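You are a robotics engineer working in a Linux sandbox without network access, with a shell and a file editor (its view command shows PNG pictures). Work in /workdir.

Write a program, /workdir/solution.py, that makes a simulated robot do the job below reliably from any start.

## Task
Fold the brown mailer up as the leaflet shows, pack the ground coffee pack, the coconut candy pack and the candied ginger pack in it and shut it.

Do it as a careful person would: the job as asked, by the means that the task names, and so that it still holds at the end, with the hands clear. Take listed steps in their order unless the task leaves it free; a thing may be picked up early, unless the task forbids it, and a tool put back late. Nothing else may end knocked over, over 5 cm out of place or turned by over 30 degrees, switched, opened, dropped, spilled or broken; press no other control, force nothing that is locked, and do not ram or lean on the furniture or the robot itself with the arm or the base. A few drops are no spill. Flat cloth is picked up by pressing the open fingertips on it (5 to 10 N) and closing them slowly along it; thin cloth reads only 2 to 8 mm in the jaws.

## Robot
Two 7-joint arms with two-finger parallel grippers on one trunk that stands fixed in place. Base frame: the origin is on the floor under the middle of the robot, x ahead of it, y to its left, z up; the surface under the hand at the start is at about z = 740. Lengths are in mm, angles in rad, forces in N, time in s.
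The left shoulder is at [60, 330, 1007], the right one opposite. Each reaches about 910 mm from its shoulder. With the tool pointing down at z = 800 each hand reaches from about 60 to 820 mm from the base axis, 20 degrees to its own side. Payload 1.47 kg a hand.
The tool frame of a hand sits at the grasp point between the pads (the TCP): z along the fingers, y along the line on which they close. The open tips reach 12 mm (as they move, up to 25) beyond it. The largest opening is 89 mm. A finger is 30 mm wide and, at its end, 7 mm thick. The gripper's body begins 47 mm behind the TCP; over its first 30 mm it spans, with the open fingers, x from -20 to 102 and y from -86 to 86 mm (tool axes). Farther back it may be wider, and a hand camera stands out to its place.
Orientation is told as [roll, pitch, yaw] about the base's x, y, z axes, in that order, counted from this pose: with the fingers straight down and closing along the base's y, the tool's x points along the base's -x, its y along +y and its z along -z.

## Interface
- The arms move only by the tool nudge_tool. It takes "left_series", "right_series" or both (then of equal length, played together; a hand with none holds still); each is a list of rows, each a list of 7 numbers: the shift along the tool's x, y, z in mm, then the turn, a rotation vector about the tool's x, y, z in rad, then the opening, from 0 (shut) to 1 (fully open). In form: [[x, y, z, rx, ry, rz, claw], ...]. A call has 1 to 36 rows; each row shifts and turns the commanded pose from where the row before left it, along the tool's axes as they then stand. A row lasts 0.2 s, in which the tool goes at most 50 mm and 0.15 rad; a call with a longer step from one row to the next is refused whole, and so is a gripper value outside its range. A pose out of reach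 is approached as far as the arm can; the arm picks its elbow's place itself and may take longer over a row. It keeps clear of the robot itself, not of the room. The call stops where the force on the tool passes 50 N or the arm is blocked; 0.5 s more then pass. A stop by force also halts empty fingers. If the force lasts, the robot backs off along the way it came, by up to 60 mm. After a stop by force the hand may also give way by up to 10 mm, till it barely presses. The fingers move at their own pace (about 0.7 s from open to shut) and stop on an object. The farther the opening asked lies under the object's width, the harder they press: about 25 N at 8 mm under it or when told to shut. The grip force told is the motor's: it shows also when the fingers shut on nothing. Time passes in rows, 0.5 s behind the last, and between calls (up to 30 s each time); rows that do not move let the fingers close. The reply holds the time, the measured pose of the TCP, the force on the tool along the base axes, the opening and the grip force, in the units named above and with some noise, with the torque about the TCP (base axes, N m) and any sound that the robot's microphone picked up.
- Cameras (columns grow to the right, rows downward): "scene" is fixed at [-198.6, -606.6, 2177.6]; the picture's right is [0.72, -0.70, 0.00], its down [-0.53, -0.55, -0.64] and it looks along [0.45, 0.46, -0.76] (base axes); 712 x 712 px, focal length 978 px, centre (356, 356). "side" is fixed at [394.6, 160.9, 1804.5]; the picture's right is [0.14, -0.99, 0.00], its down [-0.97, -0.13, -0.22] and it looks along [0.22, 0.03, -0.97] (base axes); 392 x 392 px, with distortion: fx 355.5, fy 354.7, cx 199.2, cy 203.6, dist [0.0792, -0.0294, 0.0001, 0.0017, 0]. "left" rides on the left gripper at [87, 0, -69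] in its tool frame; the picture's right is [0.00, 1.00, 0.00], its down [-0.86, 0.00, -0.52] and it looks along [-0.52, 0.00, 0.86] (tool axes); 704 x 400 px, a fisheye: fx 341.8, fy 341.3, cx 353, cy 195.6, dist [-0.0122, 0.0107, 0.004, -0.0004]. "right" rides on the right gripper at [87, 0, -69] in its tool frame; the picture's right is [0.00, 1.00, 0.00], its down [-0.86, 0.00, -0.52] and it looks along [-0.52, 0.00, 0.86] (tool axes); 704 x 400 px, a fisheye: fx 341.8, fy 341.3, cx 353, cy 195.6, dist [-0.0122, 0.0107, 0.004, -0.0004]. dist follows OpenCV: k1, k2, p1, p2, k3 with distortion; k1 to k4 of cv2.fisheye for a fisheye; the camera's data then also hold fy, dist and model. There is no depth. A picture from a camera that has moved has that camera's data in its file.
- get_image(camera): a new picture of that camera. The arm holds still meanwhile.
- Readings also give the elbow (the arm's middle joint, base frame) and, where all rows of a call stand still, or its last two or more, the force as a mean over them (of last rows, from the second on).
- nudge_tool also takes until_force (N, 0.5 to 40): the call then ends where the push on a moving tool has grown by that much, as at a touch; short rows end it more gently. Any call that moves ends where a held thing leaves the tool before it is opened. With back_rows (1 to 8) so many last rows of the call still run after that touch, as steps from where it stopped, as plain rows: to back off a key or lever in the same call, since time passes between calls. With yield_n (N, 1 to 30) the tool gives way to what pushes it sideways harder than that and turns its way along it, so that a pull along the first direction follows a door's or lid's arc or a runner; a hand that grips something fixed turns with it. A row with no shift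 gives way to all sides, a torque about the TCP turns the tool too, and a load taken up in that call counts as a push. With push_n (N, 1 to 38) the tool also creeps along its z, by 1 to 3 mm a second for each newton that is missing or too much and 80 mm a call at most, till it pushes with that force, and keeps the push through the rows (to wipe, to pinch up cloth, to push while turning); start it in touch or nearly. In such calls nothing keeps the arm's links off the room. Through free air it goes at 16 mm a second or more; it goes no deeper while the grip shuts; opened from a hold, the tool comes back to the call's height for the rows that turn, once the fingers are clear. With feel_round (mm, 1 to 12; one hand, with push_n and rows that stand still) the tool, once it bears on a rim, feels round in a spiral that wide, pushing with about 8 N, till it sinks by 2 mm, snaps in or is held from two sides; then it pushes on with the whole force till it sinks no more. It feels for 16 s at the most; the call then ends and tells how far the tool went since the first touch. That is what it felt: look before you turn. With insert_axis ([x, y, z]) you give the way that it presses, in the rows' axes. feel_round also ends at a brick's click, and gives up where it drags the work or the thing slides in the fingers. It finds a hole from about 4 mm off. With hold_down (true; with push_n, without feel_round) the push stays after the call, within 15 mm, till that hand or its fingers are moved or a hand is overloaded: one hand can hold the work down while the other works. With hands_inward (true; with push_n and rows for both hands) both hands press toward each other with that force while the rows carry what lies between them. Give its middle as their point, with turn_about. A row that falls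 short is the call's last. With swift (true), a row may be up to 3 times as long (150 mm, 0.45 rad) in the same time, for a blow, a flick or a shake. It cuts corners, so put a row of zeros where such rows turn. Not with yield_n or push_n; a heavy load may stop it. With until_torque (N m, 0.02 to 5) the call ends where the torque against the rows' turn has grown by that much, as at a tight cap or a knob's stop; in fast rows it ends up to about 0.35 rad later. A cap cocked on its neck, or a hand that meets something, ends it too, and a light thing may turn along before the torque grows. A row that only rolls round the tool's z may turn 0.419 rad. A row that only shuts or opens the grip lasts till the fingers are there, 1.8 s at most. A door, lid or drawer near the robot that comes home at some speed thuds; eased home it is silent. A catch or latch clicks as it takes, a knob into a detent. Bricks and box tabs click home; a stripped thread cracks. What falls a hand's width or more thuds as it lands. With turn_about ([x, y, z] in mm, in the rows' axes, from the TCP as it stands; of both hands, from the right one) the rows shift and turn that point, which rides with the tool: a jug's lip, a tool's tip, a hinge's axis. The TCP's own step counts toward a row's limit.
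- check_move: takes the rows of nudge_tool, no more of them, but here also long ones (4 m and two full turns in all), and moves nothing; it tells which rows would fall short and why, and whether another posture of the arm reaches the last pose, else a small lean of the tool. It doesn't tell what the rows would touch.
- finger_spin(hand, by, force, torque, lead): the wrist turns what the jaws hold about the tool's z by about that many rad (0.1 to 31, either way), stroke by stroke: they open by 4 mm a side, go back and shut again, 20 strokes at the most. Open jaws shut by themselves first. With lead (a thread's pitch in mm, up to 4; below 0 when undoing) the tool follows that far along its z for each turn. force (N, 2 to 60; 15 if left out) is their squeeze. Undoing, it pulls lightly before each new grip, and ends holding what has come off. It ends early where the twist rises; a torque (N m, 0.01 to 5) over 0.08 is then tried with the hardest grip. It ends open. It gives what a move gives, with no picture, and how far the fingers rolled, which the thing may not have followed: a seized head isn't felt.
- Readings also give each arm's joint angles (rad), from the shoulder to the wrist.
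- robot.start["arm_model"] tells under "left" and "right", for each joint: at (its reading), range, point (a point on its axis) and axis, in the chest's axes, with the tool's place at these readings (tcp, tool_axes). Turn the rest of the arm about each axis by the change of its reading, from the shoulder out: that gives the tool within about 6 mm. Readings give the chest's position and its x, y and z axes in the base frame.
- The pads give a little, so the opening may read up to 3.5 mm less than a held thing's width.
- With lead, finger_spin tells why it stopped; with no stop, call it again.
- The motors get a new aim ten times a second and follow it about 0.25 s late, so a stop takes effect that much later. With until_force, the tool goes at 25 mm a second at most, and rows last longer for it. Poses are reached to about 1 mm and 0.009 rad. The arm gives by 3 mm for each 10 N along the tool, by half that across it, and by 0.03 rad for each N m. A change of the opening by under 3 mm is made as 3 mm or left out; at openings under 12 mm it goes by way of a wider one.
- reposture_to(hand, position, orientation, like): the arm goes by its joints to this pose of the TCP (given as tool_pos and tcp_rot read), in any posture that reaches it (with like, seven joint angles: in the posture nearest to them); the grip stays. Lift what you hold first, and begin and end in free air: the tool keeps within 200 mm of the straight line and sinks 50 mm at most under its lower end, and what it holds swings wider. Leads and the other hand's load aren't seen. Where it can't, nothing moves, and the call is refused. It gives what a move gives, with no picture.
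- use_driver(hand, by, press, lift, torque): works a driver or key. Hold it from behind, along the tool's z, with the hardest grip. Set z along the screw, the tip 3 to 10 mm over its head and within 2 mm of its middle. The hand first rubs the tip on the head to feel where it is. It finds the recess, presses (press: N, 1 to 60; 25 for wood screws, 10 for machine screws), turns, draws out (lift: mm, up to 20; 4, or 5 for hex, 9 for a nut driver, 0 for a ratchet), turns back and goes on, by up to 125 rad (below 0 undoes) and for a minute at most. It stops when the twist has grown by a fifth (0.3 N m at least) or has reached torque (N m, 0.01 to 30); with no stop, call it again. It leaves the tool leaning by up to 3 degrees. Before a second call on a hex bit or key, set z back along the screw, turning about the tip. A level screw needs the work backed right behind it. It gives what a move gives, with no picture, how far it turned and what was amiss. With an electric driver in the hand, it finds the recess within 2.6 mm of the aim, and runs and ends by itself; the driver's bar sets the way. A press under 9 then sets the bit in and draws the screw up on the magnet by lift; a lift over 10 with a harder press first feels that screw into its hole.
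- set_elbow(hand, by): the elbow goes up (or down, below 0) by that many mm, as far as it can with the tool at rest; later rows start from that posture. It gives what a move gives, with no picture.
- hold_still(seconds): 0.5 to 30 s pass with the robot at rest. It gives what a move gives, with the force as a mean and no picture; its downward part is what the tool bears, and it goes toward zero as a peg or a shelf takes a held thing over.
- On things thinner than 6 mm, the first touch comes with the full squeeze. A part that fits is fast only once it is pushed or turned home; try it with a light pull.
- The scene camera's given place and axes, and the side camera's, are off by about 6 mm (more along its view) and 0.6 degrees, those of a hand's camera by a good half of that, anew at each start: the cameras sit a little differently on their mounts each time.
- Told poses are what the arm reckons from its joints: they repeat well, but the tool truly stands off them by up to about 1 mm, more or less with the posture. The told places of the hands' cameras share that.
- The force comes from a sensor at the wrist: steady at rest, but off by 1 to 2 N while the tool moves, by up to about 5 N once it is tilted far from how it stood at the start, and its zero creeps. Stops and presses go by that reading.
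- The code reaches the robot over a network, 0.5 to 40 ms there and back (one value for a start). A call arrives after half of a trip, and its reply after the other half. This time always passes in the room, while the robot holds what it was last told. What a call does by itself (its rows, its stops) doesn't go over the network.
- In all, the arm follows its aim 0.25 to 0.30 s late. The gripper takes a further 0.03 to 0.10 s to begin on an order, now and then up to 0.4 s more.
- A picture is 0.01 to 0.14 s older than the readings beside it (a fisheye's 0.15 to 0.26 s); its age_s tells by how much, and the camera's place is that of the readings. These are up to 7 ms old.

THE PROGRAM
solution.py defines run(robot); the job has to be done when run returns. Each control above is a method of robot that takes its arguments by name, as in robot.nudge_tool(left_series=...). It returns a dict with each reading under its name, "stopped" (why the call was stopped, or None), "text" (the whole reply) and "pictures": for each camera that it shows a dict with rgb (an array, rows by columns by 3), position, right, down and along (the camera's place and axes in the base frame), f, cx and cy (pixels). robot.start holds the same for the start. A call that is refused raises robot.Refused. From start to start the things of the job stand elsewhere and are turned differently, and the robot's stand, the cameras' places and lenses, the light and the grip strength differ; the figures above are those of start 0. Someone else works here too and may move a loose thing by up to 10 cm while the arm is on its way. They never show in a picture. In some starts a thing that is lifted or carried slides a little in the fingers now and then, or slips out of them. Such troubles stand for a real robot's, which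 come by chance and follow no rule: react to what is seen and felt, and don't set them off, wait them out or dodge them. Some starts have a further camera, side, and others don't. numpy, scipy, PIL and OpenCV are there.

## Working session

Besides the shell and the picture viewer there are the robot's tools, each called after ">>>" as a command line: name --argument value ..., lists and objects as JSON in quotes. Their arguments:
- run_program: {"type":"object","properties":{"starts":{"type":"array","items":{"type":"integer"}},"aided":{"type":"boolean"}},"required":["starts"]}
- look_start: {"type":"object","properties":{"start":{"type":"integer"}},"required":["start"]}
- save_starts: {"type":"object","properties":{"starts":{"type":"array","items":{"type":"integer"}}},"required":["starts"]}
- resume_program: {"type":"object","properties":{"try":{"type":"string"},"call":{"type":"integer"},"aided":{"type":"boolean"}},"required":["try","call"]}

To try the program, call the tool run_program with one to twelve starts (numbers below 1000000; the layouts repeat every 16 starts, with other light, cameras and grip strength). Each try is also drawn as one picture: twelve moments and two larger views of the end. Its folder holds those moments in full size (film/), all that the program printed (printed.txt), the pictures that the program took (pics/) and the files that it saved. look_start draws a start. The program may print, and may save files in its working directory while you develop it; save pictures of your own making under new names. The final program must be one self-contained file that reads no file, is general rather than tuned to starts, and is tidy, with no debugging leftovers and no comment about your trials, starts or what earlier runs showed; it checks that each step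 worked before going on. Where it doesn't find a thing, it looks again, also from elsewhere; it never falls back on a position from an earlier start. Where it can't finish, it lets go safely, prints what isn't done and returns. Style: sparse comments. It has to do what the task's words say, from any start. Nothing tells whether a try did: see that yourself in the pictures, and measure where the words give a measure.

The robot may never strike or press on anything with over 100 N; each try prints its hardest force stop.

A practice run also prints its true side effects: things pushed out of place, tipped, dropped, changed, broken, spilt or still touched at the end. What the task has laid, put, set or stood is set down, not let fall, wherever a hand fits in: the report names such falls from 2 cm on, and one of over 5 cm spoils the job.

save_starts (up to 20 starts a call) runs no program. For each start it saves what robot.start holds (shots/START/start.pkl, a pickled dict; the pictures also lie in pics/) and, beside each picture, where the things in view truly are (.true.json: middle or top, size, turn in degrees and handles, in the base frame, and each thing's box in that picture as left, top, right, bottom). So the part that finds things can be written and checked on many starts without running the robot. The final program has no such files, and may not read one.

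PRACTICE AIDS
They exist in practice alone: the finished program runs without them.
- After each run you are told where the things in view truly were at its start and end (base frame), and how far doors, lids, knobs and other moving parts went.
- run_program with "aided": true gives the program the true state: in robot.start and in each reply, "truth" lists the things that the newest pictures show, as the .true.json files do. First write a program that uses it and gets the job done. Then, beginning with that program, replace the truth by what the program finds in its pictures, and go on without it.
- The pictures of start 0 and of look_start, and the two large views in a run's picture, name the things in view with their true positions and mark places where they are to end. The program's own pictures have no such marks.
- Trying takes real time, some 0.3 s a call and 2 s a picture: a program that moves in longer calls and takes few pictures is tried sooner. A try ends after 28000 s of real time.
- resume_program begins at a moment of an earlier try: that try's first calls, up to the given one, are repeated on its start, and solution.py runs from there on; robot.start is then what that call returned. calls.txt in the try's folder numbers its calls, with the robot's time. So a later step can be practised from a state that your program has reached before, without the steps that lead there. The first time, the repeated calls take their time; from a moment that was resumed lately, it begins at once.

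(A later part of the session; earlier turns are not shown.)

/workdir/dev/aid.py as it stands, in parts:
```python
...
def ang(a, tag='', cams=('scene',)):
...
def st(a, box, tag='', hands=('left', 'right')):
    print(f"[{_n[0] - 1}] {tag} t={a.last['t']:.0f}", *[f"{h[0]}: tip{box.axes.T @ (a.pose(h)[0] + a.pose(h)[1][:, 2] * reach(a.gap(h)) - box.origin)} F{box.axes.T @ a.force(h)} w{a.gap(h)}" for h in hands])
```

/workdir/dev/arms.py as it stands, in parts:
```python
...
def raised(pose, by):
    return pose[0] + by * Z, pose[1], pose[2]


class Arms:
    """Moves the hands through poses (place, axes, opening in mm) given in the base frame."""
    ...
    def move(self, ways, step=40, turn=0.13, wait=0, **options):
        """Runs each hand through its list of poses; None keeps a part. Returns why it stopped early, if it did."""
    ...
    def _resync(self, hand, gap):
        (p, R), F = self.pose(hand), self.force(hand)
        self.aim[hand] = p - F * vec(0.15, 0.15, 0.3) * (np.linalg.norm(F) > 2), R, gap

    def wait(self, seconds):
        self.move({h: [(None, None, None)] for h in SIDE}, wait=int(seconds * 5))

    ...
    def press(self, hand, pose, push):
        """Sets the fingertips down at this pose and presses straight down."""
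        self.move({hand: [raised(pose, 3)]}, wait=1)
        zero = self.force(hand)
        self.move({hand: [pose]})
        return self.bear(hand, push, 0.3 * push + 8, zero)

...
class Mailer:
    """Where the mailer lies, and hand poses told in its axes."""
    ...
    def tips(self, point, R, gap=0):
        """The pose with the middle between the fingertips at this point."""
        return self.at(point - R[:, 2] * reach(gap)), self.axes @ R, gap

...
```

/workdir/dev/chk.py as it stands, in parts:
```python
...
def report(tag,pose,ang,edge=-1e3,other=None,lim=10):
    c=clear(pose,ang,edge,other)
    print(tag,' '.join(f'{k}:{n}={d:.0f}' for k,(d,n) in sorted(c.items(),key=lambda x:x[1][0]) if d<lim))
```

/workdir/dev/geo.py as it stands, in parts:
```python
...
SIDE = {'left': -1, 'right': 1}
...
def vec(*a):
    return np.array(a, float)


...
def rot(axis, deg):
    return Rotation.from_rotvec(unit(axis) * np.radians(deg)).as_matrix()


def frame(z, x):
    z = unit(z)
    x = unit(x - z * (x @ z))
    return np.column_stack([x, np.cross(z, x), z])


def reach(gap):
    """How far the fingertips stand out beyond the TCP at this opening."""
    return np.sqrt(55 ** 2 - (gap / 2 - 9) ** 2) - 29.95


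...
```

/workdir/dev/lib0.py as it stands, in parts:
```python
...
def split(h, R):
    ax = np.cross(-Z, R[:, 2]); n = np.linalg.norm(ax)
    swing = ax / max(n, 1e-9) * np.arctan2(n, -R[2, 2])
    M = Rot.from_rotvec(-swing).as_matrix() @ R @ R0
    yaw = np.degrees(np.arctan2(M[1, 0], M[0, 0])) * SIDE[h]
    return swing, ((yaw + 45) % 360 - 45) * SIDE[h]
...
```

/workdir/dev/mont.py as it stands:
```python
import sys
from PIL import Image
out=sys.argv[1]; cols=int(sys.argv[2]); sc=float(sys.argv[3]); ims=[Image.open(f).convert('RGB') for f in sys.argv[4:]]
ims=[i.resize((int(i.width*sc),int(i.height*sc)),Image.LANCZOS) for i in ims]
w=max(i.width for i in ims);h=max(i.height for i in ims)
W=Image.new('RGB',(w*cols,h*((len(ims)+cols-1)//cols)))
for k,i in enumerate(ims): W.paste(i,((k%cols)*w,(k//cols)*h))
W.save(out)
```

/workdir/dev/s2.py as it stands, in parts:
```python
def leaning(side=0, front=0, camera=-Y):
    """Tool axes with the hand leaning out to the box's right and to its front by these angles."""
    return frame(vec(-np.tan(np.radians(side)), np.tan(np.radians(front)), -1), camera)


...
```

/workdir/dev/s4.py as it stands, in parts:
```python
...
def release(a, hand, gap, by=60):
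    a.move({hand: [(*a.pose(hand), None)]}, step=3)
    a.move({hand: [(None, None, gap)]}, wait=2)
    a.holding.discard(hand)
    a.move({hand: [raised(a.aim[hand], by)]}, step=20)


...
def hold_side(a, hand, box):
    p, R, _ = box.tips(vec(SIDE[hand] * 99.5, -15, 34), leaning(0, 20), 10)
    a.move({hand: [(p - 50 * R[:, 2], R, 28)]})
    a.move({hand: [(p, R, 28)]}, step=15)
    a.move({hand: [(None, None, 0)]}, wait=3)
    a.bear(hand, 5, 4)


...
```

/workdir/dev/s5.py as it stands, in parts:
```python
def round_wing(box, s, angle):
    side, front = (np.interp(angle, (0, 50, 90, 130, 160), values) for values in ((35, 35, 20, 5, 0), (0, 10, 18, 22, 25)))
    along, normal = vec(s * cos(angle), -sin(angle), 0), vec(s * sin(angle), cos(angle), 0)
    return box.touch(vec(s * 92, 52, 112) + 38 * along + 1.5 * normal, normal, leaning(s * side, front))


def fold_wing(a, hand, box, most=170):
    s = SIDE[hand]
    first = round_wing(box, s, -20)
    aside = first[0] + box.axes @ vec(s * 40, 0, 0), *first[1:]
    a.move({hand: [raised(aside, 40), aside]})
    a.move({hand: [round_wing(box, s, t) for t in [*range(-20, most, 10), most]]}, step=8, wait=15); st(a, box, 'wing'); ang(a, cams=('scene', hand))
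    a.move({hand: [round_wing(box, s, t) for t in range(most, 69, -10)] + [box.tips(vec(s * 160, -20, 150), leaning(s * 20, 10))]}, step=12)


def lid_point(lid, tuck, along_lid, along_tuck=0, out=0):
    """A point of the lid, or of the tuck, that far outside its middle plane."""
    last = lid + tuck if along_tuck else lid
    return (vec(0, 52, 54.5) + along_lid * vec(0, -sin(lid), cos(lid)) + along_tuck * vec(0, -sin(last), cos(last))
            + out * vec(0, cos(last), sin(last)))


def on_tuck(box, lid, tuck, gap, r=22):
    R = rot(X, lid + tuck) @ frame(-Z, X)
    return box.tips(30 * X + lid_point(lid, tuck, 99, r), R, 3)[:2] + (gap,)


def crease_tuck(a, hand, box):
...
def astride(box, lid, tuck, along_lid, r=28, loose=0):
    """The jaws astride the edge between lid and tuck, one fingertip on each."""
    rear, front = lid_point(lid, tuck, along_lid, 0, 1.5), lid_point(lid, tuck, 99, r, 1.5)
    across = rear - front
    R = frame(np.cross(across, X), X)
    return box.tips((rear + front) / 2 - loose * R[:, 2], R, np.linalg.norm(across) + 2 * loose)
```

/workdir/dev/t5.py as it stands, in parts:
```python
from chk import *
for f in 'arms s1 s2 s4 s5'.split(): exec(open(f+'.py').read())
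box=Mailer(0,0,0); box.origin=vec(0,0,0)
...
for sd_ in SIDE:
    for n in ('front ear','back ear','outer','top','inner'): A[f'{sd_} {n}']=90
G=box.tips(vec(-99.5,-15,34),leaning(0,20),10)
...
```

```bash
cd /workdir && python3 - <<'EOF'
s=open('dev/s5.py').read()
s=s.replace("most=170","most=185").replace("step=8, wait=15); st(a, box, 'wing')","step=8, wait=35); st(a, box, 'wing')")
s=s.replace("R = rot(X, lid + tuck) @ frame(-Z, X)","R = rot(X, lid + tuck) @ frame(-Z, X)")
s+='''

def on_wall_top(box, s):
    R = leaning(s * 35, 0)
    return box.tips(vec(s * 103, 5, 59.5), R)


def behind_lid(box, lid, gap, along_lid=82):
    """The upright jaws with the rear fingertip on the lid's outside."""
    return box.tips(20 * X + lid_point(lid, 0, along_lid, 0, 1.5) - gap / 2 * Y, frame(-Z, X), gap)
'''
s=s.replace("return box.tips((rear + front) / 2 - loose","return box.tips(20 * X + (rear + front) / 2 - loose")
open('dev/s5.py','w').write(s)
EOF
cat > dev/t6.py <<'EOF'
from chk import *
for f in 'arms s1 s2 s4 s5'.split(): exec(open(f+'.py').read())
box=Mailer(0,0,0); box.origin=vec(0,0,0)
A={'front':90,'back':90}
for sd_ in SIDE:
    for n in ('front ear','back ear','outer','top','inner','wing'): A[f'{sd_} {n}']=90
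G=on_wall_top(box,-1)
for lid in (0,30,60,90): report(f'holder {lid}',G,{**A,'lid':lid,'tuck':90},lim=25)
for lid in (0,15,30,45,52): report(f'b{lid}',behind_lid(box,lid,75),{**A,'lid':lid,'tuck':67},other=G,lim=20)
for lid,t,s in ((52,67,78),(52,80,74),(52,95,66),(52,110,58),(60,110,55),(68,106,55),(72,102,55)):
    P=astride(box,lid,t,s); report(f'a{lid} gap {P[2]:.0f} lean {np.degrees(np.arctan2(P[1][1,2],-P[1][2,2])):.0f} tip {lid_point(lid,t,99,48)}',P,{**A,'lid':lid,'tuck':t},other=G,lim=14)
EOF
cd dev; python3 t6.py
```

```text
holder 0 tip+:left top=3 tip-:left top=3 body:left wing=5 knk-:left wing=6 rib-:left wing=9 rib+:left top=19
holder 30 tip+:left top=3 tip-:left top=3 body:lid=5 knk-:lid=6 rib-:left wing=9 rib+:left top=19
holder 60 tip+:left top=3 tip-:left top=3 rib-:left wing=9 rib+:left top=19
holder 90 tip+:left top=3 tip-:left top=3 rib+:left top=19 rib-:left top=19
b0 tip-:lid=-0 rib-:lid=-0
b15 tip-:lid=0 rib-:lid=4
b30 tip-:lid=1 rib-:lid=8 tip+:tuck=16 rib+:tuck=18
b45 tip-:lid=1 rib-:lid=11 tip+:tuck=17
b52 tip-:lid=1 rib-:lid=13
a52 gap 43 lean 1 tip [  0.         -67.99481055  92.17962429] tip+:tuck=-0 tip-:lid=1 rib-:lid=12
a52 gap 43 lean 5 tip [  0.         -61.68401623  83.33221695] tip+:tuck=-0 tip-:lid=1 rib-:lid=12 rib+:tuck=13
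a52 gap 44 lean 5 tip [  0.         -52.15573829  75.1942988 ] tip+:tuck=-0 tip-:lid=1 rib+:tuck=10 rib-:lid=12
a52 gap 43 lean 3 tip [  0.         -40.84588034  69.79977328] tip+:tuck=-0 tip-:lid=1 rib+:tuck=6 rib-:lid=12
a60 gap 46 lean 8 tip [  0.         -42.0716275   56.72922786] tip+:tuck=0 tip-:lid=0 rib+:tuck=5 rib-:lid=13
a68 gap 47 lean 15 tip [  0.         -44.80856784  43.84900177] tip+:tuck=0 tip-:lid=0 rib+:tuck=6 rib-:lid=13
a72 gap 49 lean 18 tip [  0.         -47.17196135  37.35563147] tip+:front=-0 tip-:lid=0 rib+:tuck=7 rib-:lid=13
```

```bash
cd /workdir && sed -i 's/R = leaning(s \* 35, 0)/R = leaning(s * 42, 0)/; s/vec(s \* 103, 5, 59.5)/vec(s * 96, 0, 60)/' dev/s5.py && cat > dev/e27.py <<'EOF'


def run(robot):
    a = Arms(robot); edge = 430; box = ang(a)
    a.holding.add('left'); a._resync('left', 0)
    release(a, 'left', 28, 0)
    a.move({'left': [box.tips(vec(-99.5, -35, 88), leaning(0, 20), 28), box.tips(vec(-200, -50, 130), leaning(-20, 10))]})
    a.move({'right': [box.tips(vec(150, -60, 110), leaning(0, 20), 28)]})
    hold_side(a, 'right', box); box = ang(a)
    a.move({'left': [box.tips(vec(-160, -20, 150), leaning(-20, 10)), round_wing(box, -1, 50)]})
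    a.move({'left': [round_wing(box, -1, t) for t in [*range(50, 181, 10), 185]]}, step=8, wait=35)
    a.move({'left': [round_wing(box, -1, t) for t in range(185, 69, -10)] + [box.tips(vec(-160, -20, 150), leaning(-20, 10))]}, step=12); ang(a, 'left wing', ('scene', 'left'))
    release(a, 'right', 28, 0)
    a.move({'right': [box.tips(vec(99.5, -35, 88), leaning(0, 20), 28), box.tips(vec(200, -50, 130), leaning(20, 10))]})
    a.move({'left': [box.tips(vec(-150, -60, 110), leaning(0, 20), 28)]})
    hold_side(a, 'left', box); box = ang(a, 'held', ('scene', 'right'))
    a.move({'right': [box.tips(vec(200, 0, 240), frame(-Z, X), 40)]})
    crease_tuck(a, 'right', box); ang(a, 'creased', ('scene', 'right'))
EOF
dev/mk.sh geo.py arms.py aid.py s1.py s2.py s3.py s4.py s5.py e27.py; tail -1 runs/039_start7/calls.txt
```

```text
ok
413 622.0 s get_image
```

>>> resume_program --try "039_start7" --call 413 --aided true

```text
start 7: the program ran to its end; ended at 698 s after 47 calls; force stops 0; side effects: sh box left side is still touched; sh box left inner is still touched; picture: runs/040_start7/film.png
truly, at the start (base frame, mm): brown mailer middle [572.0, 72.0, 741.0], turned -87.0 degrees; ground coffee pack middle [580.0, 370.0, 751.0], turned 35.0 degrees; brown mailer inside top [576.0, 72.0, 743.0], turned -87.0 degrees; coconut candy pack middle [694.0, -144.0, 751.0], turned -159.0 degrees; candied ginger pack middle [524.0, -211.0, 751.0], turned 161.0 degrees; brown mailer left inner wall middle [564.0, 261.0, 741.0], turned to 0.0 degrees (shut 90.0, open 0.0); brown mailer left wall top middle [565.0, 232.0, 741.0], turned to -0.0 degrees (shut 90.0, open 0.0); brown mailer left back ear middle [644.0, 198.0, 741.0], turned to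 0.0 degrees (shut 90.0, open 0.0); brown mailer left outer wall middle [567.0, 202.0, 741.0], turned to -0.0 degrees (shut 90.0, open 0.0); brown mailer left lid wing middle [722.0, 190.0, 741.0], turned to 0.0 degrees (shut 90.0, open 0.0); brown mailer left front ear middle [490.0, 191.0, 741.0], turned to -0.0 degrees (shut 90.0, open 0.0); brown mailer back wall middle [650.0, 76.0, 741.0], turned to -0.0 degrees (shut 90.0, open 0.0); brown mailer lid middle [727.0, 79.0, 741.0], turned to -0.0 degrees (shut 90.0, open 0.0); brown mailer front wall middle [495.0, 69.0, 741.0], turned to 0.0 degrees (shut 90.0, open 0.0); brown mailer right front ear middle [501.0, -53.0, 741.0], turned to -0.0 degrees (shut 90.0, open 0.0); brown mailer tuck flap middle [799.0, 82.0, 741.0], turned to -0.0 degrees (shut 90.0, open 0.0)
truly, at the end (base frame, mm): brown mailer middle [500.0, 5.0, 742.0], turned -91.0 degrees; ground coffee pack middle [500.0, 60.0, 754.0], turned -90.0 degrees; brown mailer inside top [504.0, 5.0, 743.0], turned -91.0 degrees; coconut candy pack middle [499.0, 5.0, 754.0], turned -91.0 degrees; candied ginger pack middle [499.0, -50.0, 754.0], turned -90.0 degrees; brown mailer left wall top middle [502.0, 105.0, 794.0], turned to 92.0 degrees (shut 90.0, open 0.0); brown mailer left inner wall middle [502.0, 102.0, 769.0], turned to 88.6 degrees (shut 90.0, open 0.0); brown mailer left outer wall middle [502.0, 109.0, 768.0], turned to 89.7 degrees (shut 90.0, open 0.0); brown mailer tuck flap middle [530.0, 5.0, 904.0], turned to 63.7 degrees (shut 90.0, open 0.0); brown mailer left lid wing middle [535.0, 92.0, 845.0], turned to 102.8 degrees (shut 90.0, open 0.0); brown mailer front wall middle [449.0, 6.0, 768.0], turned to 90.3 degrees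 (shut 90.0, open 0.0); brown mailer right lid wing middle [531.0, -84.0, 845.0], turned to 100.2 degrees (shut 90.0, open 0.0); brown mailer lid middle [552.0, 4.0, 844.0], turned to 0.9 degrees (shut 90.0, open 0.0); brown mailer back wall middle [552.0, 4.0, 768.0], turned to 89.7 degrees (shut 90.0, open 0.0); brown mailer right wall top middle [498.0, -95.0, 794.0], turned to 92.4 degrees (shut 90.0, open 0.0); brown mailer right inner wall middle [498.0, -91.0, 769.0], turned to 86.9 degrees (shut 90.0, open 0.0)
truly, parts that move: brown mailer left inner wall turns from 90 (shut) to 0 (open) degrees: 0 at the start, 0 to 88.7 on the way, 88.6 at the end; brown mailer left wall top turns from 90 (shut) to 0 (open) degrees: -0 at the start, -0 to 93.1 on the way, 92 at the end; brown mailer left back ear turns from 90 (shut) to 0 (open) degrees: 0 at the start, 0 to 0 on the way, 0 at the end; brown mailer left outer wall turns from 90 (shut) to 0 (open) degrees: -0 at the start, -0 to 90 on the way, 89.7 at the end; brown mailer left lid wing turns from 90 (shut) to 0 (open) degrees: 0 at the start, 0 to 172 on the way, 102.8 at the end; brown mailer left front ear turns from 90 (shut) to 0 (open) degrees: -0 at the start, -0 to 89.5 on the way, 89.4 at the end; brown mailer back wall turns from 90 (shut) to 0 (open) degrees: -0 at the start, -0 to 89.7 on the way, 89.7 at the end; brown mailer lid turns from 90 (shut) to 0 (open) degrees: -0 at the start, -8.5 to 0.9 on the way, 0.9 at the end
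[1]  502 5 741 -91 0 bw=89 fw=90 lfe=90 liw=87 llw=81 low=90 lwt=93 l=-1 rlw=100 row=90 rwt=93
[15]  501 6 742 -91 0 bw=89 fw=90 lfe=89 llw=81 low=90 lwt=92 l=-1 riw=87 rlw=100 row=90 rwt=94
[21] left wing 502 5 742 -91 0 bw=89 fw=90 lfe=89 liw=88 llw=103 low=90 lwt=92 l=-2 riw=87 rlw=100 row=90 rwt=94
[33] held 501 5 742 -91 0 bw=89 fw=90 liw=89 llw=103 low=90 lwt=92 l=-1 riw=87 rlw=100 row=90 rwt=92
[38] tuck gripped t=680 l: tip[-100.4  -16.7   33.1] F[-0.9 -1.4  4.8] w9.7 r: tip[ 30.   51.8 175.9] F[ 1.3 -0.8  1.7] w3.2
[39]  500 5 742 -91 0 bw=90 fw=90 liw=88 llw=103 low=90 lwt=92 riw=87 rlw=100 rwt=92
[41] tuck bent t=692 l: tip[-101.   -15.4   33.1] F[-0.1  1.6  3. ] w9.7 r: tip[ 29.5  54.2 149.2] F[-0.3 -1.6  2.7] w2.8
[42]  502 5 742 -91 0 bw=86 fw=90 liw=89 llw=103 low=90 lwt=92 l=-8 riw=87 rlw=100 rwt=92 tf=109
[47] creased 500 5 742 -91 0 bw=90 fw=90 liw=89 llw=103 low=90 lwt=92 riw=87 rlw=100 rwt=92 tf=64
```

```bash
cd /workdir
cat > dev/e28.py <<'EOF'


def run(robot):
    a = Arms(robot); edge = 430; box = ang(a); hand = 'right'
    a.holding.add('left'); a._resync('left', 0)
    a.move({'right': [box.tips(vec(120, -40, 230), frame(-Z, X), 75)]})
    release(a, 'left', 28, 0)
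    a.move({'left': [box.tips(vec(-99.5, -35, 88), leaning(0, 20), 28), box.tips(vec(-150, -30, 110), leaning(-30, 0), 0)]})
    box = ang(a)
    top = on_wall_top(box, -1)
    a.move({'left': [(top[0] - 40 * top[1][:, 2], *top[1:])]})
    a.press('left', top, 20); st(a, box, 'held'); box = ang(a)
    first = behind_lid(box, -3, 75)
    a.move({hand: [raised(first, 70)]}); a.move({hand: [first]}, step=20)
    for ts in (range(0, 26, 5), range(30, 53, 4)):
        a.move({hand: [behind_lid(box, t, 75) for t in ts]}, step=8); st(a, box, 'lid'); ang(a, cams=('scene', hand))
    a.move({hand: [astride(box, 52, 64, 80)]}, step=4, wait=3); st(a, box, 'astride'); ang(a, cams=('scene', hand))
    for lid, t, s in ((52, 80, 74), (52, 95, 66), (52, 110, 58), (60, 110, 55), (68, 106, 55)):
        a.move({hand: [astride(box, lid, t, s)]}, step=3, turn=0.04, wait=1); st(a, box, f'astride {lid} {t}'); ang(a, cams=('scene', hand, 'left'))
EOF
dev/mk.sh geo.py arms.py aid.py s1.py s2.py s3.py s4.py s5.py e28.py; tail -1 runs/040_start7/calls.txt
```

```text
ok
460 698.5 s get_image
```

>>> resume_program --try "040_start7" --call 460 --aided true

```text
start 7: the program ran to its end; ended at 730 s after 46 calls; force stops 0; side effects: sh box lid is still touched; sh box flap is still touched; sh box left roll is still touched; picture: runs/041_start7/film.png
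truly, at the start (base frame, mm): brown mailer middle [572.0, 72.0, 741.0], turned -87.0 degrees; ground coffee pack middle [580.0, 370.0, 751.0], turned 35.0 degrees; brown mailer inside top [576.0, 72.0, 743.0], turned -87.0 degrees; coconut candy pack middle [694.0, -144.0, 751.0], turned -159.0 degrees; candied ginger pack middle [524.0, -211.0, 751.0], turned 161.0 degrees; brown mailer left inner wall middle [564.0, 261.0, 741.0], turned to 0.0 degrees (shut 90.0, open 0.0); brown mailer left wall top middle [565.0, 232.0, 741.0], turned to -0.0 degrees (shut 90.0, open 0.0); brown mailer left back ear middle [644.0, 198.0, 741.0], turned to 0.0 degrees (shut 90.0, open 0.0); brown mailer left outer wall middle [567.0, 202.0, 741.0], turned to -0.0 degrees (shut 90.0, open 0.0); brown mailer left lid wing middle [722.0, 190.0, 741.0], turned to 0.0 degrees (shut 90.0, open 0.0); brown mailer left front ear middle [490.0, 191.0, 741.0], turned to -0.0 degrees (shut 90.0, open 0.0); brown mailer back wall middle [650.0, 76.0, 741.0], turned to -0.0 degrees (shut 90.0, open 0.0); brown mailer lid middle [727.0, 79.0, 741.0], turned to -0.0 degrees (shut 90.0, open 0.0); brown mailer front wall middle [495.0, 69.0, 741.0], turned to 0.0 degrees (shut 90.0, open 0.0); brown mailer right front ear middle [501.0, -53.0, 741.0], turned to -0.0 degrees (shut 90.0, open 0.0); brown mailer tuck flap middle [799.0, 82.0, 741.0], turned to -0.0 degrees (shut 90.0, open 0.0)
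truly, at the end (base frame, mm): brown mailer middle [499.0, 5.0, 741.0], turned -91.0 degrees; ground coffee pack middle [500.0, 60.0, 754.0], turned -91.0 degrees; brown mailer inside top [503.0, 5.0, 743.0], turned -91.0 degrees; coconut candy pack middle [498.0, 5.0, 754.0], turned -91.0 degrees; candied ginger pack middle [498.0, -50.0, 754.0], turned -90.0 degrees; brown mailer left wall top middle [502.0, 105.0, 794.0], turned to 90.6 degrees (shut 90.0, open 0.0); brown mailer left lid wing middle [499.0, 93.0, 800.0], turned to 102.8 degrees (shut 90.0, open 0.0); brown mailer tuck flap middle [459.0, 6.0, 815.0], turned to 110.5 degrees (shut 90.0, open 0.0); brown mailer lid middle [505.0, 5.0, 816.0], turned to 63.4 degrees (shut 90.0, open 0.0); brown mailer left outer wall middle [502.0, 109.0, 768.0], turned to 89.5 degrees (shut 90.0, open 0.0); brown mailer left inner wall middle [502.0, 102.0, 769.0], turned to 88.6 degrees (shut 90.0, open 0.0); brown mailer left front ear middle [473.0, 106.0, 766.0], turned to 89.4 degrees (shut 90.0, open 0.0); brown mailer front wall middle [448.0, 6.0, 768.0], turned to 90.3 degrees (shut 90.0, open 0.0); brown mailer right lid wing middle [494.0, -83.0, 800.0], turned to 100.2 degrees (shut 90.0, open 0.0); brown mailer right wall top middle [497.0, -95.0, 794.0], turned to 92.3 degrees (shut 90.0, open 0.0); brown mailer right inner wall middle [497.0, -91.0, 769.0], turned to 86.9 degrees (shut 90.0, open 0.0)
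truly, parts that move: brown mailer left inner wall turns from 90 (shut) to 0 (open) degrees: 0 at the start, 0 to 88.7 on the way, 88.6 at the end; brown mailer left wall top turns from 90 (shut) to 0 (open) degrees: -0 at the start, -0 to 93.1 on the way, 90.6 at the end; brown mailer left back ear turns from 90 (shut) to 0 (open) degrees: 0 at the start, 0 to 0 on the way, 0 at the end; brown mailer left outer wall turns from 90 (shut) to 0 (open) degrees: -0 at the start, -0 to 89.9 on the way, 89.5 at the end; brown mailer left lid wing turns from 90 (shut) to 0 (open) degrees: 0 at the start, 0 to 172 on the way, 102.8 at the end; brown mailer left front ear turns from 90 (shut) to 0 (open) degrees: -0 at the start, -0 to 89.5 on the way, 89.4 at the end; brown mailer back wall turns from 90 (shut) to 0 (open) degrees: -0 at the start, -0 to 91.5 on the way, 90.4 at the end; brown mailer lid turns from 90 (shut) to 0 (open) degrees: -0 at the start, -7.9 to 63.4 on the way, 63.4 at the end
[1]  500 5 742 -91 0 bw=90 fw=90 lfe=90 liw=89 llw=103 low=90 lwt=92 rlw=100 rwt=92 tf=64
[7]  500 5 741 -91 0 bw=90 fw=90 lfe=89 liw=89 llw=103 low=90 lwt=91 rlw=100 rwt=92 tf=64
[14] held t=713 l: tip[-96.6  -0.2  56.8] F[-0.   0.8 16.8] w0.0 r: tip[119.8 -40.2 230. ] F[ 0.1 -0.1 -0.1] w74.8
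[15]  500 5 741 -91 0 bw=90 fw=90 lfe=89 liw=89 llw=103 low=90 lwt=91 rlw=100 rwt=92 tf=64
[18] lid t=717 l: tip[-96.6  -0.2  56.8] F[-0.   0.9 17.1] w0.0 r: tip[ 20.3 -16.8 131.2] F[0.5 2.5 2.1] w75.6
[20]  500 5 741 -91 0 bw=92 fw=90 lfe=89 liw=89 llw=103 low=90 lwt=91 l=20 rlw=100 rwt=92 tf=64
[21] lid t=719 l: tip[-96.7  -0.3  56.8] F[-0.1  0.8 17.1] w0.0 r: tip[ 19.9 -46.9 109.4] F[-0.4  2.5  1.4] w75.6
[23]  (chain 114) 500 5 741 -91 0 fw=90 lfe=89 liw=89 llw=103 low=90 lwt=91 l=46 riw=87 rlw=100 rwt=92 tf=64
[24] astride t=722 l: tip[-96.6  -0.3  56.8] F[-0.   0.8 17.1] w0.0 r: tip[ 19.5 -30.8 105.3] F[0.1 0.1 1.4] w41.6
[26]  (chain 115) 499 5 741 -91 0 fw=90 lfe=89 liw=89 llw=103 low=90 lwt=91 l=48 riw=87 rlw=100 rwt=92 tf=70
[27] astride 52 80 t=723 l: tip[-96.6  -0.3  56.8] F[ 0.1  0.9 17.2] w0.0 r: tip[ 19.6 -27.  100.3] F[-1.5 -1.4  2.3] w42.0
[30]  499 5 741 -91 0 bw=91 fw=90 lfe=89 liw=89 llw=103 low=90 lwt=91 l=49 riw=87 rlw=100 rwt=92 tf=84
[31] astride 52 95 t=724 l: tip[-96.6  -0.4  56.8] F[ 0.2  0.8 17.2] w0.0 r: tip[ 20.  -21.5  95.6] F[-0.7 -3.   2.8] w42.0
[34]  499 5 741 -91 0 bw=91 fw=90 lfe=89 llw=103 low=90 lwt=91 l=49 riw=87 rlw=100 row=90 rwt=92 tf=98
[35] astride 52 110 t=726 l: tip[-96.6  -0.4  56.8] F[ 0.1  0.8 17. ] w0.0 r: tip[ 20.  -15.   91.6] F[-0.  -3.9  3.7] w42.4
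[38]  499 5 741 -91 0 bw=90 fw=90 llw=103 low=90 lwt=91 l=50 riw=87 rlw=100 row=90 rwt=92 tf=111
[39] astride 60 110 t=728 l: tip[-96.6  -0.4  56.8] F[ 0.1  0.8 17.1] w0.0 r: tip[ 20.4 -17.6  81.9] F[ 0.6 -4.   4.5] w46.8
[42]  499 5 741 -91 0 bw=90 fw=90 lfe=89 liw=89 llw=103 low=90 lwt=91 l=56 riw=87 rlw=100 row=90 rwt=92 tf=110
[43] astride 68 106 t=730 l: tip[-96.7  -0.4  56.8] F[-0.1  0.7 17.1] w0.0 r: tip[ 20.4 -20.5  72.3] F[-0.5 -2.2  3.6] w46.8
[46]  (chain 121) 499 5 741 -91 0 fw=90 lfe=89 liw=89 llw=103 low=90 lwt=91 l=63 riw=87 rlw=100 rwt=92 tf=110
```

```bash
cd /workdir
cat > dev/e29.py <<'EOF'


def run(robot):
    a = Arms(robot); edge = 430; box = ang(a); hand = 'right'
    a.holding.add('left'); a._resync('left', 0)
    a.aim[hand] = astride(box, 68, 106, 55)
    a.move({hand: [astride(box, 72, 104, 55)]}, step=3, turn=0.04, wait=1); st(a, box, 'astride'); ang(a, cams=('scene', hand, 'left'))
    def pushing(lid, lean, s=58, gap=70):
        R = rot(X, lean) @ frame(-Z, X)
        return box.tips(20 * X + lid_point(lid, 0, s, 0, 1.5) + gap / 2 * R[:, 1], R, gap)
    for lid, lean, s in ((73, 16, 56), (78, 10, 60), (83, 5, 62), (88, 0, 62), (92, 0, 62), (96, 0, 62)):
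        a.move({hand: [pushing(lid, lean, s)]}, step=3, turn=0.04, wait=2); st(a, box, f'push {lid}'); ang(a, cams=('scene', hand, 'left'))
    a.move({hand: [raised(a.aim[hand], 50)]}, step=3); ang(a, 'free', cams=('scene', hand, 'left'))
    a.wait(5); ang(a, 'free', cams=('scene', hand, 'left'))
EOF
dev/mk.sh geo.py arms.py aid.py s1.py s2.py s3.py s4.py s5.py e29.py; tail -1 runs/041_start7/calls.txt
```

```text
ok
506 729.6 s get_image
```

>>> resume_program --try "041_start7" --call 506 --aided true

```text
start 7: the program ran to its end; ended at 753 s after 38 calls; force stops 0; side effects: sh box left dust is still touched; sh box left roll is still touched; picture: runs/042_start7/film.png
truly, at the start (base frame, mm): brown mailer middle [572.0, 72.0, 741.0], turned -87.0 degrees; ground coffee pack middle [580.0, 370.0, 751.0], turned 35.0 degrees; brown mailer inside top [576.0, 72.0, 743.0], turned -87.0 degrees; coconut candy pack middle [694.0, -144.0, 751.0], turned -159.0 degrees; candied ginger pack middle [524.0, -211.0, 751.0], turned 161.0 degrees; brown mailer left inner wall middle [564.0, 261.0, 741.0], turned to 0.0 degrees (shut 90.0, open 0.0); brown mailer left wall top middle [565.0, 232.0, 741.0], turned to -0.0 degrees (shut 90.0, open 0.0); brown mailer left back ear middle [644.0, 198.0, 741.0], turned to 0.0 degrees (shut 90.0, open 0.0); brown mailer left outer wall middle [567.0, 202.0, 741.0], turned to -0.0 degrees (shut 90.0, open 0.0); brown mailer left lid wing middle [722.0, 190.0, 741.0], turned to 0.0 degrees (shut 90.0, open 0.0); brown mailer left front ear middle [490.0, 191.0, 741.0], turned to -0.0 degrees (shut 90.0, open 0.0); brown mailer back wall middle [650.0, 76.0, 741.0], turned to -0.0 degrees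 (shut 90.0, open 0.0); brown mailer lid middle [727.0, 79.0, 741.0], turned to -0.0 degrees (shut 90.0, open 0.0); brown mailer front wall middle [495.0, 69.0, 741.0], turned to 0.0 degrees (shut 90.0, open 0.0); brown mailer right front ear middle [501.0, -53.0, 741.0], turned to -0.0 degrees (shut 90.0, open 0.0); brown mailer tuck flap middle [799.0, 82.0, 741.0], turned to -0.0 degrees (shut 90.0, open 0.0)
truly, at the end (base frame, mm): brown mailer middle [495.0, 5.0, 741.0], turned -93.0 degrees; ground coffee pack middle [497.0, 59.0, 754.0], turned -93.0 degrees; brown mailer inside top [499.0, 4.0, 743.0], turned -93.0 degrees; coconut candy pack middle [494.0, 4.0, 754.0], turned -93.0 degrees; candied ginger pack middle [493.0, -50.0, 754.0], turned -92.0 degrees; brown mailer left wall top middle [501.0, 105.0, 794.0], turned to 91.7 degrees (shut 90.0, open 0.0); brown mailer left lid wing middle [498.0, 92.0, 783.0], turned to 102.7 degrees (shut 90.0, open 0.0); brown mailer left outer wall middle [501.0, 108.0, 768.0], turned to 89.5 degrees (shut 90.0, open 0.0); brown mailer tuck flap middle [430.0, 8.0, 791.0], turned to 53.1 degrees (shut 90.0, open 0.0); brown mailer lid middle [496.0, 5.0, 801.0], turned to 81.1 degrees (shut 90.0, open 0.0); brown mailer front wall middle [444.0, 8.0, 768.0], turned to 90.6 degrees (shut 90.0, open 0.0); brown mailer right lid wing middle [487.0, -84.0, 782.0], turned to 100.2 degrees (shut 90.0, open 0.0); brown mailer right wall top middle [489.0, -95.0, 794.0], turned to 92.3 degrees (shut 90.0, open 0.0); brown mailer right inner wall middle [489.0, -92.0, 769.0], turned to 86.9 degrees (shut 90.0, open 0.0); brown mailer right outer wall middle [489.0, -99.0, 768.0], turned to 89.5 degrees (shut 90.0, open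 0.0); brown mailer back wall middle [546.0, 2.0, 768.0], turned to 91.4 degrees (shut 90.0, open 0.0)
truly, parts that move: brown mailer left inner wall turns from 90 (shut) to 0 (open) degrees: 0 at the start, 0 to 88.7 on the way, 87.5 at the end; brown mailer left wall top turns from 90 (shut) to 0 (open) degrees: -0 at the start, -0 to 92 on the way, 91.7 at the end; brown mailer left back ear turns from 90 (shut) to 0 (open) degrees: 0 at the start, 0 to 0 on the way, 0 at the end; brown mailer left outer wall turns from 90 (shut) to 0 (open) degrees: -0 at the start, -0 to 89.7 on the way, 89.5 at the end; brown mailer left lid wing turns from 90 (shut) to 0 (open) degrees: 0 at the start, 0 to 107.2 on the way, 102.7 at the end; brown mailer left front ear turns from 90 (shut) to 0 (open) degrees: -0 at the start, -0 to 89.5 on the way, 89.5 at the end; brown mailer back wall turns from 90 (shut) to 0 (open) degrees: -0 at the start, -0 to 91.5 on the way, 91.4 at the end; brown mailer lid turns from 90 (shut) to 0 (open) degrees: -0 at the start, -0 to 85.2 on the way, 81.1 at the end
[1]  (chain 121) 499 5 741 -91 0 fw=90 lfe=89 liw=89 llw=103 low=90 lwt=91 l=63 riw=87 rlw=100 rwt=92 tf=110
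[2] astride t=732 l: tip[-96.9   0.5  56.8] F[-0.3  0.7 16.9] w0.0 r: tip[ 20.2 -19.8  68.1] F[ 0.6 -0.5  4.2] w49.6
[5]  (chain 122) 499 5 741 -91 0 fw=90 lfe=89 liw=89 llw=103 low=89 lwt=91 l=65 riw=87 rlw=100 rwt=92 tf=110
[6] push 73 t=734 l: tip[-97.    0.1  56.9] F[-0.9 -0.2 17.3] w0.0 r: tip[ 20.  -29.3  67.8] F[0.2 5.1 5.4] w73.2
[9]  (chain 120) 498 5 741 -92 0 fw=90 lfe=89 liw=89 llw=103 low=90 lwt=91 l=60 rfe=89 riw=87 rlw=100 rwt=92 tf=82
[10] push 78 t=736 l: tip[-96.7  -0.6  56.7] F[-1.7 -1.3 17.5] w0.0 r: tip[ 20.4 -32.6  71.3] F[0.7 5.8 8.5] w74.3
[13]  (chain 120) 497 5 741 -92 0 fw=90 lfe=90 llw=103 low=90 lwt=91 l=60 rfe=89 riw=87 rlw=100 rwt=92 tf=81
  [14] stop: stopped in row 3 (right hand): the held thing left the tool; the commanded pose is now the measured 
[15] push 83 t=739 l: tip[-96.4  -0.3  57.4] F[-2.8 -4.3 11.3] w0.0 r: tip[ 21.  -44.4  61.3] F[ 1.4 -0.4  3.6] w71.5
[18]  (chain 130) 495 5 741 -93 0 fw=90 lfe=89 llw=107 low=90 lwt=92 l=79 rfe=89 riw=87 rlw=100 rwt=92 tf=65
[19] push 88 t=740 l: tip[-96.4  -0.2  57.5] F[-2.6 -4.3 11.5] w0.0 r: tip[ 21.  -43.9  59.8] F[1.2 0.9 5.7] w69.6
[22]  (chain 132) 495 5 741 -93 0 fw=90 lfe=89 liw=88 llw=103 low=90 lwt=92 l=84 rfe=89 riw=87 rlw=100 rwt=92 tf=60
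[23] push 92 t=742 l: tip[-96.4  -0.2  57.5] F[-2.5 -4.  11.4] w0.0 r: tip[ 20.5 -42.   58.2] F[1.9 2.5 9.3] w70.4
[26]  (chain 132) 495 5 741 -93 0 fw=90 lfe=89 liw=88 llw=103 low=90 lwt=92 l=85 rfe=89 riw=87 rlw=100 rwt=92 tf=56
[27] push 96 t=743 l: tip[-96.4  -0.2  57.4] F[-2.5 -4.1 11.4] w0.0 r: tip[ 20.6 -39.8  56.2] F[ 1.6  4.6 11.9] w71.3
[30]  495 5 741 -93 0 bw=92 fw=91 lfe=90 liw=88 llw=103 low=90 lwt=92 l=85 rfe=89 riw=87 rlw=100 rwt=92 tf=53
[34] free 495 5 741 -93 0 bw=91 fw=91 liw=88 llw=103 low=90 lwt=92 l=81 riw=87 rlw=100 row=90 rwt=92 tf=53
[38] free 495 5 741 -93 0 bw=91 fw=91 llw=103 low=90 lwt=92 l=81 riw=87 rlw=100 row=90 rwt=92 tf=53
```

```bash
cd /workdir && cat >> dev/s5.py <<'EOF'


def rocking(box, lean, gap=49):
    """The front fingertip waits over the front wall while the rear one pushes the lid down."""
    R = rot(X, -lean) @ frame(-Z, X)
    return box.tips(vec(20, np.interp(lean, (-8, 16), (-52, -46)), 60) - gap / 2 * R[:, 1], R, gap)
EOF
cat > dev/e29.py <<'EOF'


def run(robot):
    a = Arms(robot); edge = 430; box = ang(a); hand = 'right'
    a.holding.add('left'); a._resync('left', 0)
    a.aim[hand] = astride(box, 68, 106, 55)
    print(a.aim[hand], rocking(box, 14))
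    for lean in (14, 8, 2, -4, -8, -12):
        a.move({hand: [rocking(box, lean)]}, step=3, turn=0.04, wait=2); st(a, box, f'push {lean}'); ang(a, cams=('scene', hand, 'left'))
    a.move({hand: [raised(a.aim[hand], 50)]}, step=3); ang(a, 'free', cams=('scene', hand, 'left'))
    a.wait(5); ang(a, 'free', cams=('scene', hand, 'left'))
EOF
cd dev; cat > t7.py <<'EOF'
from chk import *
for f in 'arms s1 s2 s4 s5'.split(): exec(open(f+'.py').read())
np.set_printoptions(precision=2,suppress=True)
box=Mailer(0,0,0); box.origin=vec(0,0,0)
for P in (astride(box,68,106,55),rocking(box,14),rocking(box,-8)):
    t=P[0]+P[1][:,2]*reach(P[2]); print(P[1][:,2], t+P[1][:,1]*P[2]/2, t-P[1][:,1]*P[2]/2)
EOF
python3 t7.py
```

```text
[ 0.    0.27 -0.96] [ 20.   -44.21  63.9 ] [20.    1.57 76.49]
[ 0.   -0.24 -0.97] [ 20.  -46.5  60. ] [20.    1.04 48.15]
[ 0.    0.14 -0.99] [ 20. -52.  60.] [20.   -3.48 66.82]
```

```bash
cd /workdir && sed -i 's/R = rot(X, -lean) @ frame(-Z, X)/R = rot(X, lean) @ frame(-Z, X)/' dev/s5.py && (cd dev; python3 t7.py) && sed -i '/print(a.aim/d' dev/e29.py && dev/mk.sh geo.py arms.py aid.py s1.py s2.py s3.py s4.py s5.py e29.py
```

```text
[ 0.    0.27 -0.96] [ 20.   -44.21  63.9 ] [20.    1.57 76.49]
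[ 0.    0.24 -0.97] [ 20.  -46.5  60. ] [20.    1.04 71.85]
[ 0.   -0.14 -0.99] [ 20. -52.  60.] [20.   -3.48 53.18]
ok
```

>>> resume_program --try "041_start7" --call 506 --aided true

```text
start 7: the program ran to its end; ended at 751 s after 34 calls; force stops 0; side effects: sh box lid is still touched; sh box left roll is still touched; picture: runs/043_start7/film.png
truly, at the start (base frame, mm): brown mailer middle [572.0, 72.0, 741.0], turned -87.0 degrees; ground coffee pack middle [580.0, 370.0, 751.0], turned 35.0 degrees; brown mailer inside top [576.0, 72.0, 743.0], turned -87.0 degrees; coconut candy pack middle [694.0, -144.0, 751.0], turned -159.0 degrees; candied ginger pack middle [524.0, -211.0, 751.0], turned 161.0 degrees; brown mailer left inner wall middle [564.0, 261.0, 741.0], turned to 0.0 degrees (shut 90.0, open 0.0); brown mailer left wall top middle [565.0, 232.0, 741.0], turned to -0.0 degrees (shut 90.0, open 0.0); brown mailer left back ear middle [644.0, 198.0, 741.0], turned to 0.0 degrees (shut 90.0, open 0.0); brown mailer left outer wall middle [567.0, 202.0, 741.0], turned to -0.0 degrees (shut 90.0, open 0.0); brown mailer left lid wing middle [722.0, 190.0, 741.0], turned to 0.0 degrees (shut 90.0, open 0.0); brown mailer left front ear middle [490.0, 191.0, 741.0], turned to -0.0 degrees (shut 90.0, open 0.0); brown mailer back wall middle [650.0, 76.0, 741.0], turned to -0.0 degrees (shut 90.0, open 0.0); brown mailer lid middle [727.0, 79.0, 741.0], turned to -0.0 degrees (shut 90.0, open 0.0); brown mailer front wall middle [495.0, 69.0, 741.0], turned to 0.0 degrees (shut 90.0, open 0.0); brown mailer right front ear middle [501.0, -53.0, 741.0], turned to -0.0 degrees (shut 90.0, open 0.0); brown mailer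 tuck flap middle [799.0, 82.0, 741.0], turned to -0.0 degrees (shut 90.0, open 0.0)
truly, at the end (base frame, mm): brown mailer middle [496.0, 5.0, 741.0], turned -93.0 degrees; ground coffee pack middle [498.0, 59.0, 754.0], turned -92.0 degrees; brown mailer inside top [500.0, 4.0, 743.0], turned -93.0 degrees; coconut candy pack middle [495.0, 4.0, 754.0], turned -93.0 degrees; candied ginger pack middle [494.0, -50.0, 754.0], turned -92.0 degrees; brown mailer left wall top middle [501.0, 105.0, 794.0], turned to 91.8 degrees (shut 90.0, open 0.0); brown mailer left lid wing middle [500.0, 92.0, 813.0], turned to 102.8 degrees (shut 90.0, open 0.0); brown mailer tuck flap middle [450.0, 7.0, 848.0], turned to 65.8 degrees (shut 90.0, open 0.0); brown mailer left outer wall middle [501.0, 108.0, 768.0], turned to 89.6 degrees (shut 90.0, open 0.0); brown mailer left inner wall middle [501.0, 101.0, 769.0], turned to 87.5 degrees (shut 90.0, open 0.0); brown mailer lid middle [508.0, 4.0, 827.0], turned to 48.7 degrees (shut 90.0, open 0.0); brown mailer left front ear middle [472.0, 106.0, 767.0], turned to 89.4 degrees (shut 90.0, open 0.0); brown mailer right lid wing middle [492.0, -84.0, 813.0], turned to 100.2 degrees (shut 90.0, open 0.0); brown mailer front wall middle [445.0, 7.0, 768.0], turned to 89.4 degrees (shut 90.0, open 0.0); brown mailer right wall top middle [492.0, -95.0, 794.0], turned to 92.3 degrees (shut 90.0, open 0.0); brown mailer back wall middle [547.0, 2.0, 768.0], turned to 91.3 degrees (shut 90.0, open 0.0)
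truly, parts that move: brown mailer left inner wall turns from 90 (shut) to 0 (open) degrees: 0 at the start, 0 to 88.6 on the way, 87.5 at the end; brown mailer left wall top turns from 90 (shut) to 0 (open) degrees: -0 at the start, -0 to 91.8 on the way, 91.8 at the end; brown mailer left back ear turns from 90 (shut) to 0 (open) degrees: 0 at the start, 0 to 0 on the way, 0 at the end; brown mailer left outer wall turns from 90 (shut) to 0 (open) degrees: -0 at the start, -0 to 89.6 on the way, 89.6 at the end; brown mailer left lid wing turns from 90 (shut) to 0 (open) degrees: 0 at the start, 0 to 107.7 on the way, 102.8 at the end; brown mailer left front ear turns from 90 (shut) to 0 (open) degrees: -0 at the start, -0 to 89.4 on the way, 89.4 at the end; brown mailer back wall turns from 90 (shut) to 0 (open) degrees: -0 at the start, -0 to 91.4 on the way, 91.3 at the end; brown mailer lid turns from 90 (shut) to 0 (open) degrees: -0 at the start, -0 to 67.2 on the way, 48.7 at the end
[1]  499 5 741 -91 0 bw=91 fw=90 lfe=89 liw=89 llw=103 low=90 lwt=91 l=63 riw=87 rlw=100 rwt=92 tf=110
[2] push 14 t=732 l: tip[-96.9   0.5  56.6] F[-0.3  0.6 17. ] w0.0 r: tip[ 20.3 -20.1  69.6] F[ 0.3 -1.5  5.9] w50.0
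[5]  499 5 741 -91 0 bw=91 fw=90 lfe=89 liw=89 llw=104 low=89 lwt=91 l=66 riw=87 rlw=100 rwt=92 tf=108
[6] push 8 t=734 l: tip[-96.9   0.5  56.4] F[-0.5  0.9 16.2] w0.0 r: tip[ 20.  -19.6  70.3] F[ 2.1 -2.8 12.3] w50.8
[9]  499 5 741 -91 0 bw=91 fw=90 lfe=89 liw=88 llw=105 low=89 lwt=91 l=67 riw=87 rlw=100 row=90 rwt=92 tf=107
[10] push 2 t=735 l: tip[-96.9   0.6  56.3] F[-0.7  0.6 16.3] w0.0 r: tip[ 19.9 -17.5  71.5] F[ 0.4  1.1 16.3] w51.9
[13]  499 5 741 -91 0 bw=91 fw=90 lfe=89 llw=105 low=89 lwt=92 l=67 riw=87 rlw=100 row=90 rwt=92 tf=110
[14] push -4 t=737 l: tip[-96.9   0.5  56.4] F[-0.7  0.7 16.2] w0.0 r: tip[ 20.3 -16.2  71.8] F[ 1.3  2.7 19.2] w54.5
[17]  499 5 741 -91 0 bw=91 fw=90 lfe=89 liw=88 llw=106 low=89 lwt=92 l=67 riw=87 rlw=100 row=90 rwt=92 tf=112
[18] push -8 t=738 l: tip[-96.9   0.5  56.6] F[-0.7  0.5 16.6] w0.0 r: tip[ 20.  -16.   72.4] F[ 1.6  2.5 21.9] w57.3
[21]  499 5 741 -91 0 bw=91 fw=90 lfe=89 liw=88 llw=108 low=89 lwt=92 l=67 riw=87 rlw=100 row=90 rwt=92 tf=110
[22] push -12 t=740 l: tip[-96.9   0.5  56.5] F[-0.7 -0.  16.6] w0.0 r: tip[ 20.  -15.7  70.3] F[-0.6  7.2 17. ] w63.6
[25]  499 5 741 -91 0 bw=91 fw=90 liw=88 llw=108 low=89 lwt=92 l=66 riw=87 rlw=100 row=90 rwt=92 tf=105
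  [26] stop: stopped in row 8 (right hand): the held thing left the tool; the commanded pose is now the measured 
[30] free 496 5 741 -93 0 bw=91 fw=89 lfe=89 liw=88 llw=103 low=90 lwt=92 l=49 riw=87 rlw=100 row=90 rwt=92 tf=66
[34] free 496 5 741 -93 0 bw=91 fw=89 lfe=89 liw=88 llw=103 low=90 lwt=92 l=49 rlw=100 rwt=92 tf=66
```

```bash
cd /workdir && ls runs/043_start7/pics | grep png | tr '\n' ' '; L=($(ls runs/043_start7/pics/*_left.png)); R=($(ls runs/043_start7/pics/*_right.png)); python3 dev/mont.py /tmp/m.png 2 1 ${L[1]} ${R[1]} ${L[3]} ${R[3]}
```

```text
566_left.png 567_scene.png 569_scene.png 570_right.png 571_left.png 573_scene.png 574_right.png 575_left.png 577_scene.png 578_right.png 579_left.png 581_scene.png 582_right.png 583_left.png 585_scene.png 586_right.png 587_left.png 589_scene.png 590_right.png 591_left.png 594_scene.png 595_right.png 596_left.png 598_scene.png 599_right.png 600_left.png 
```

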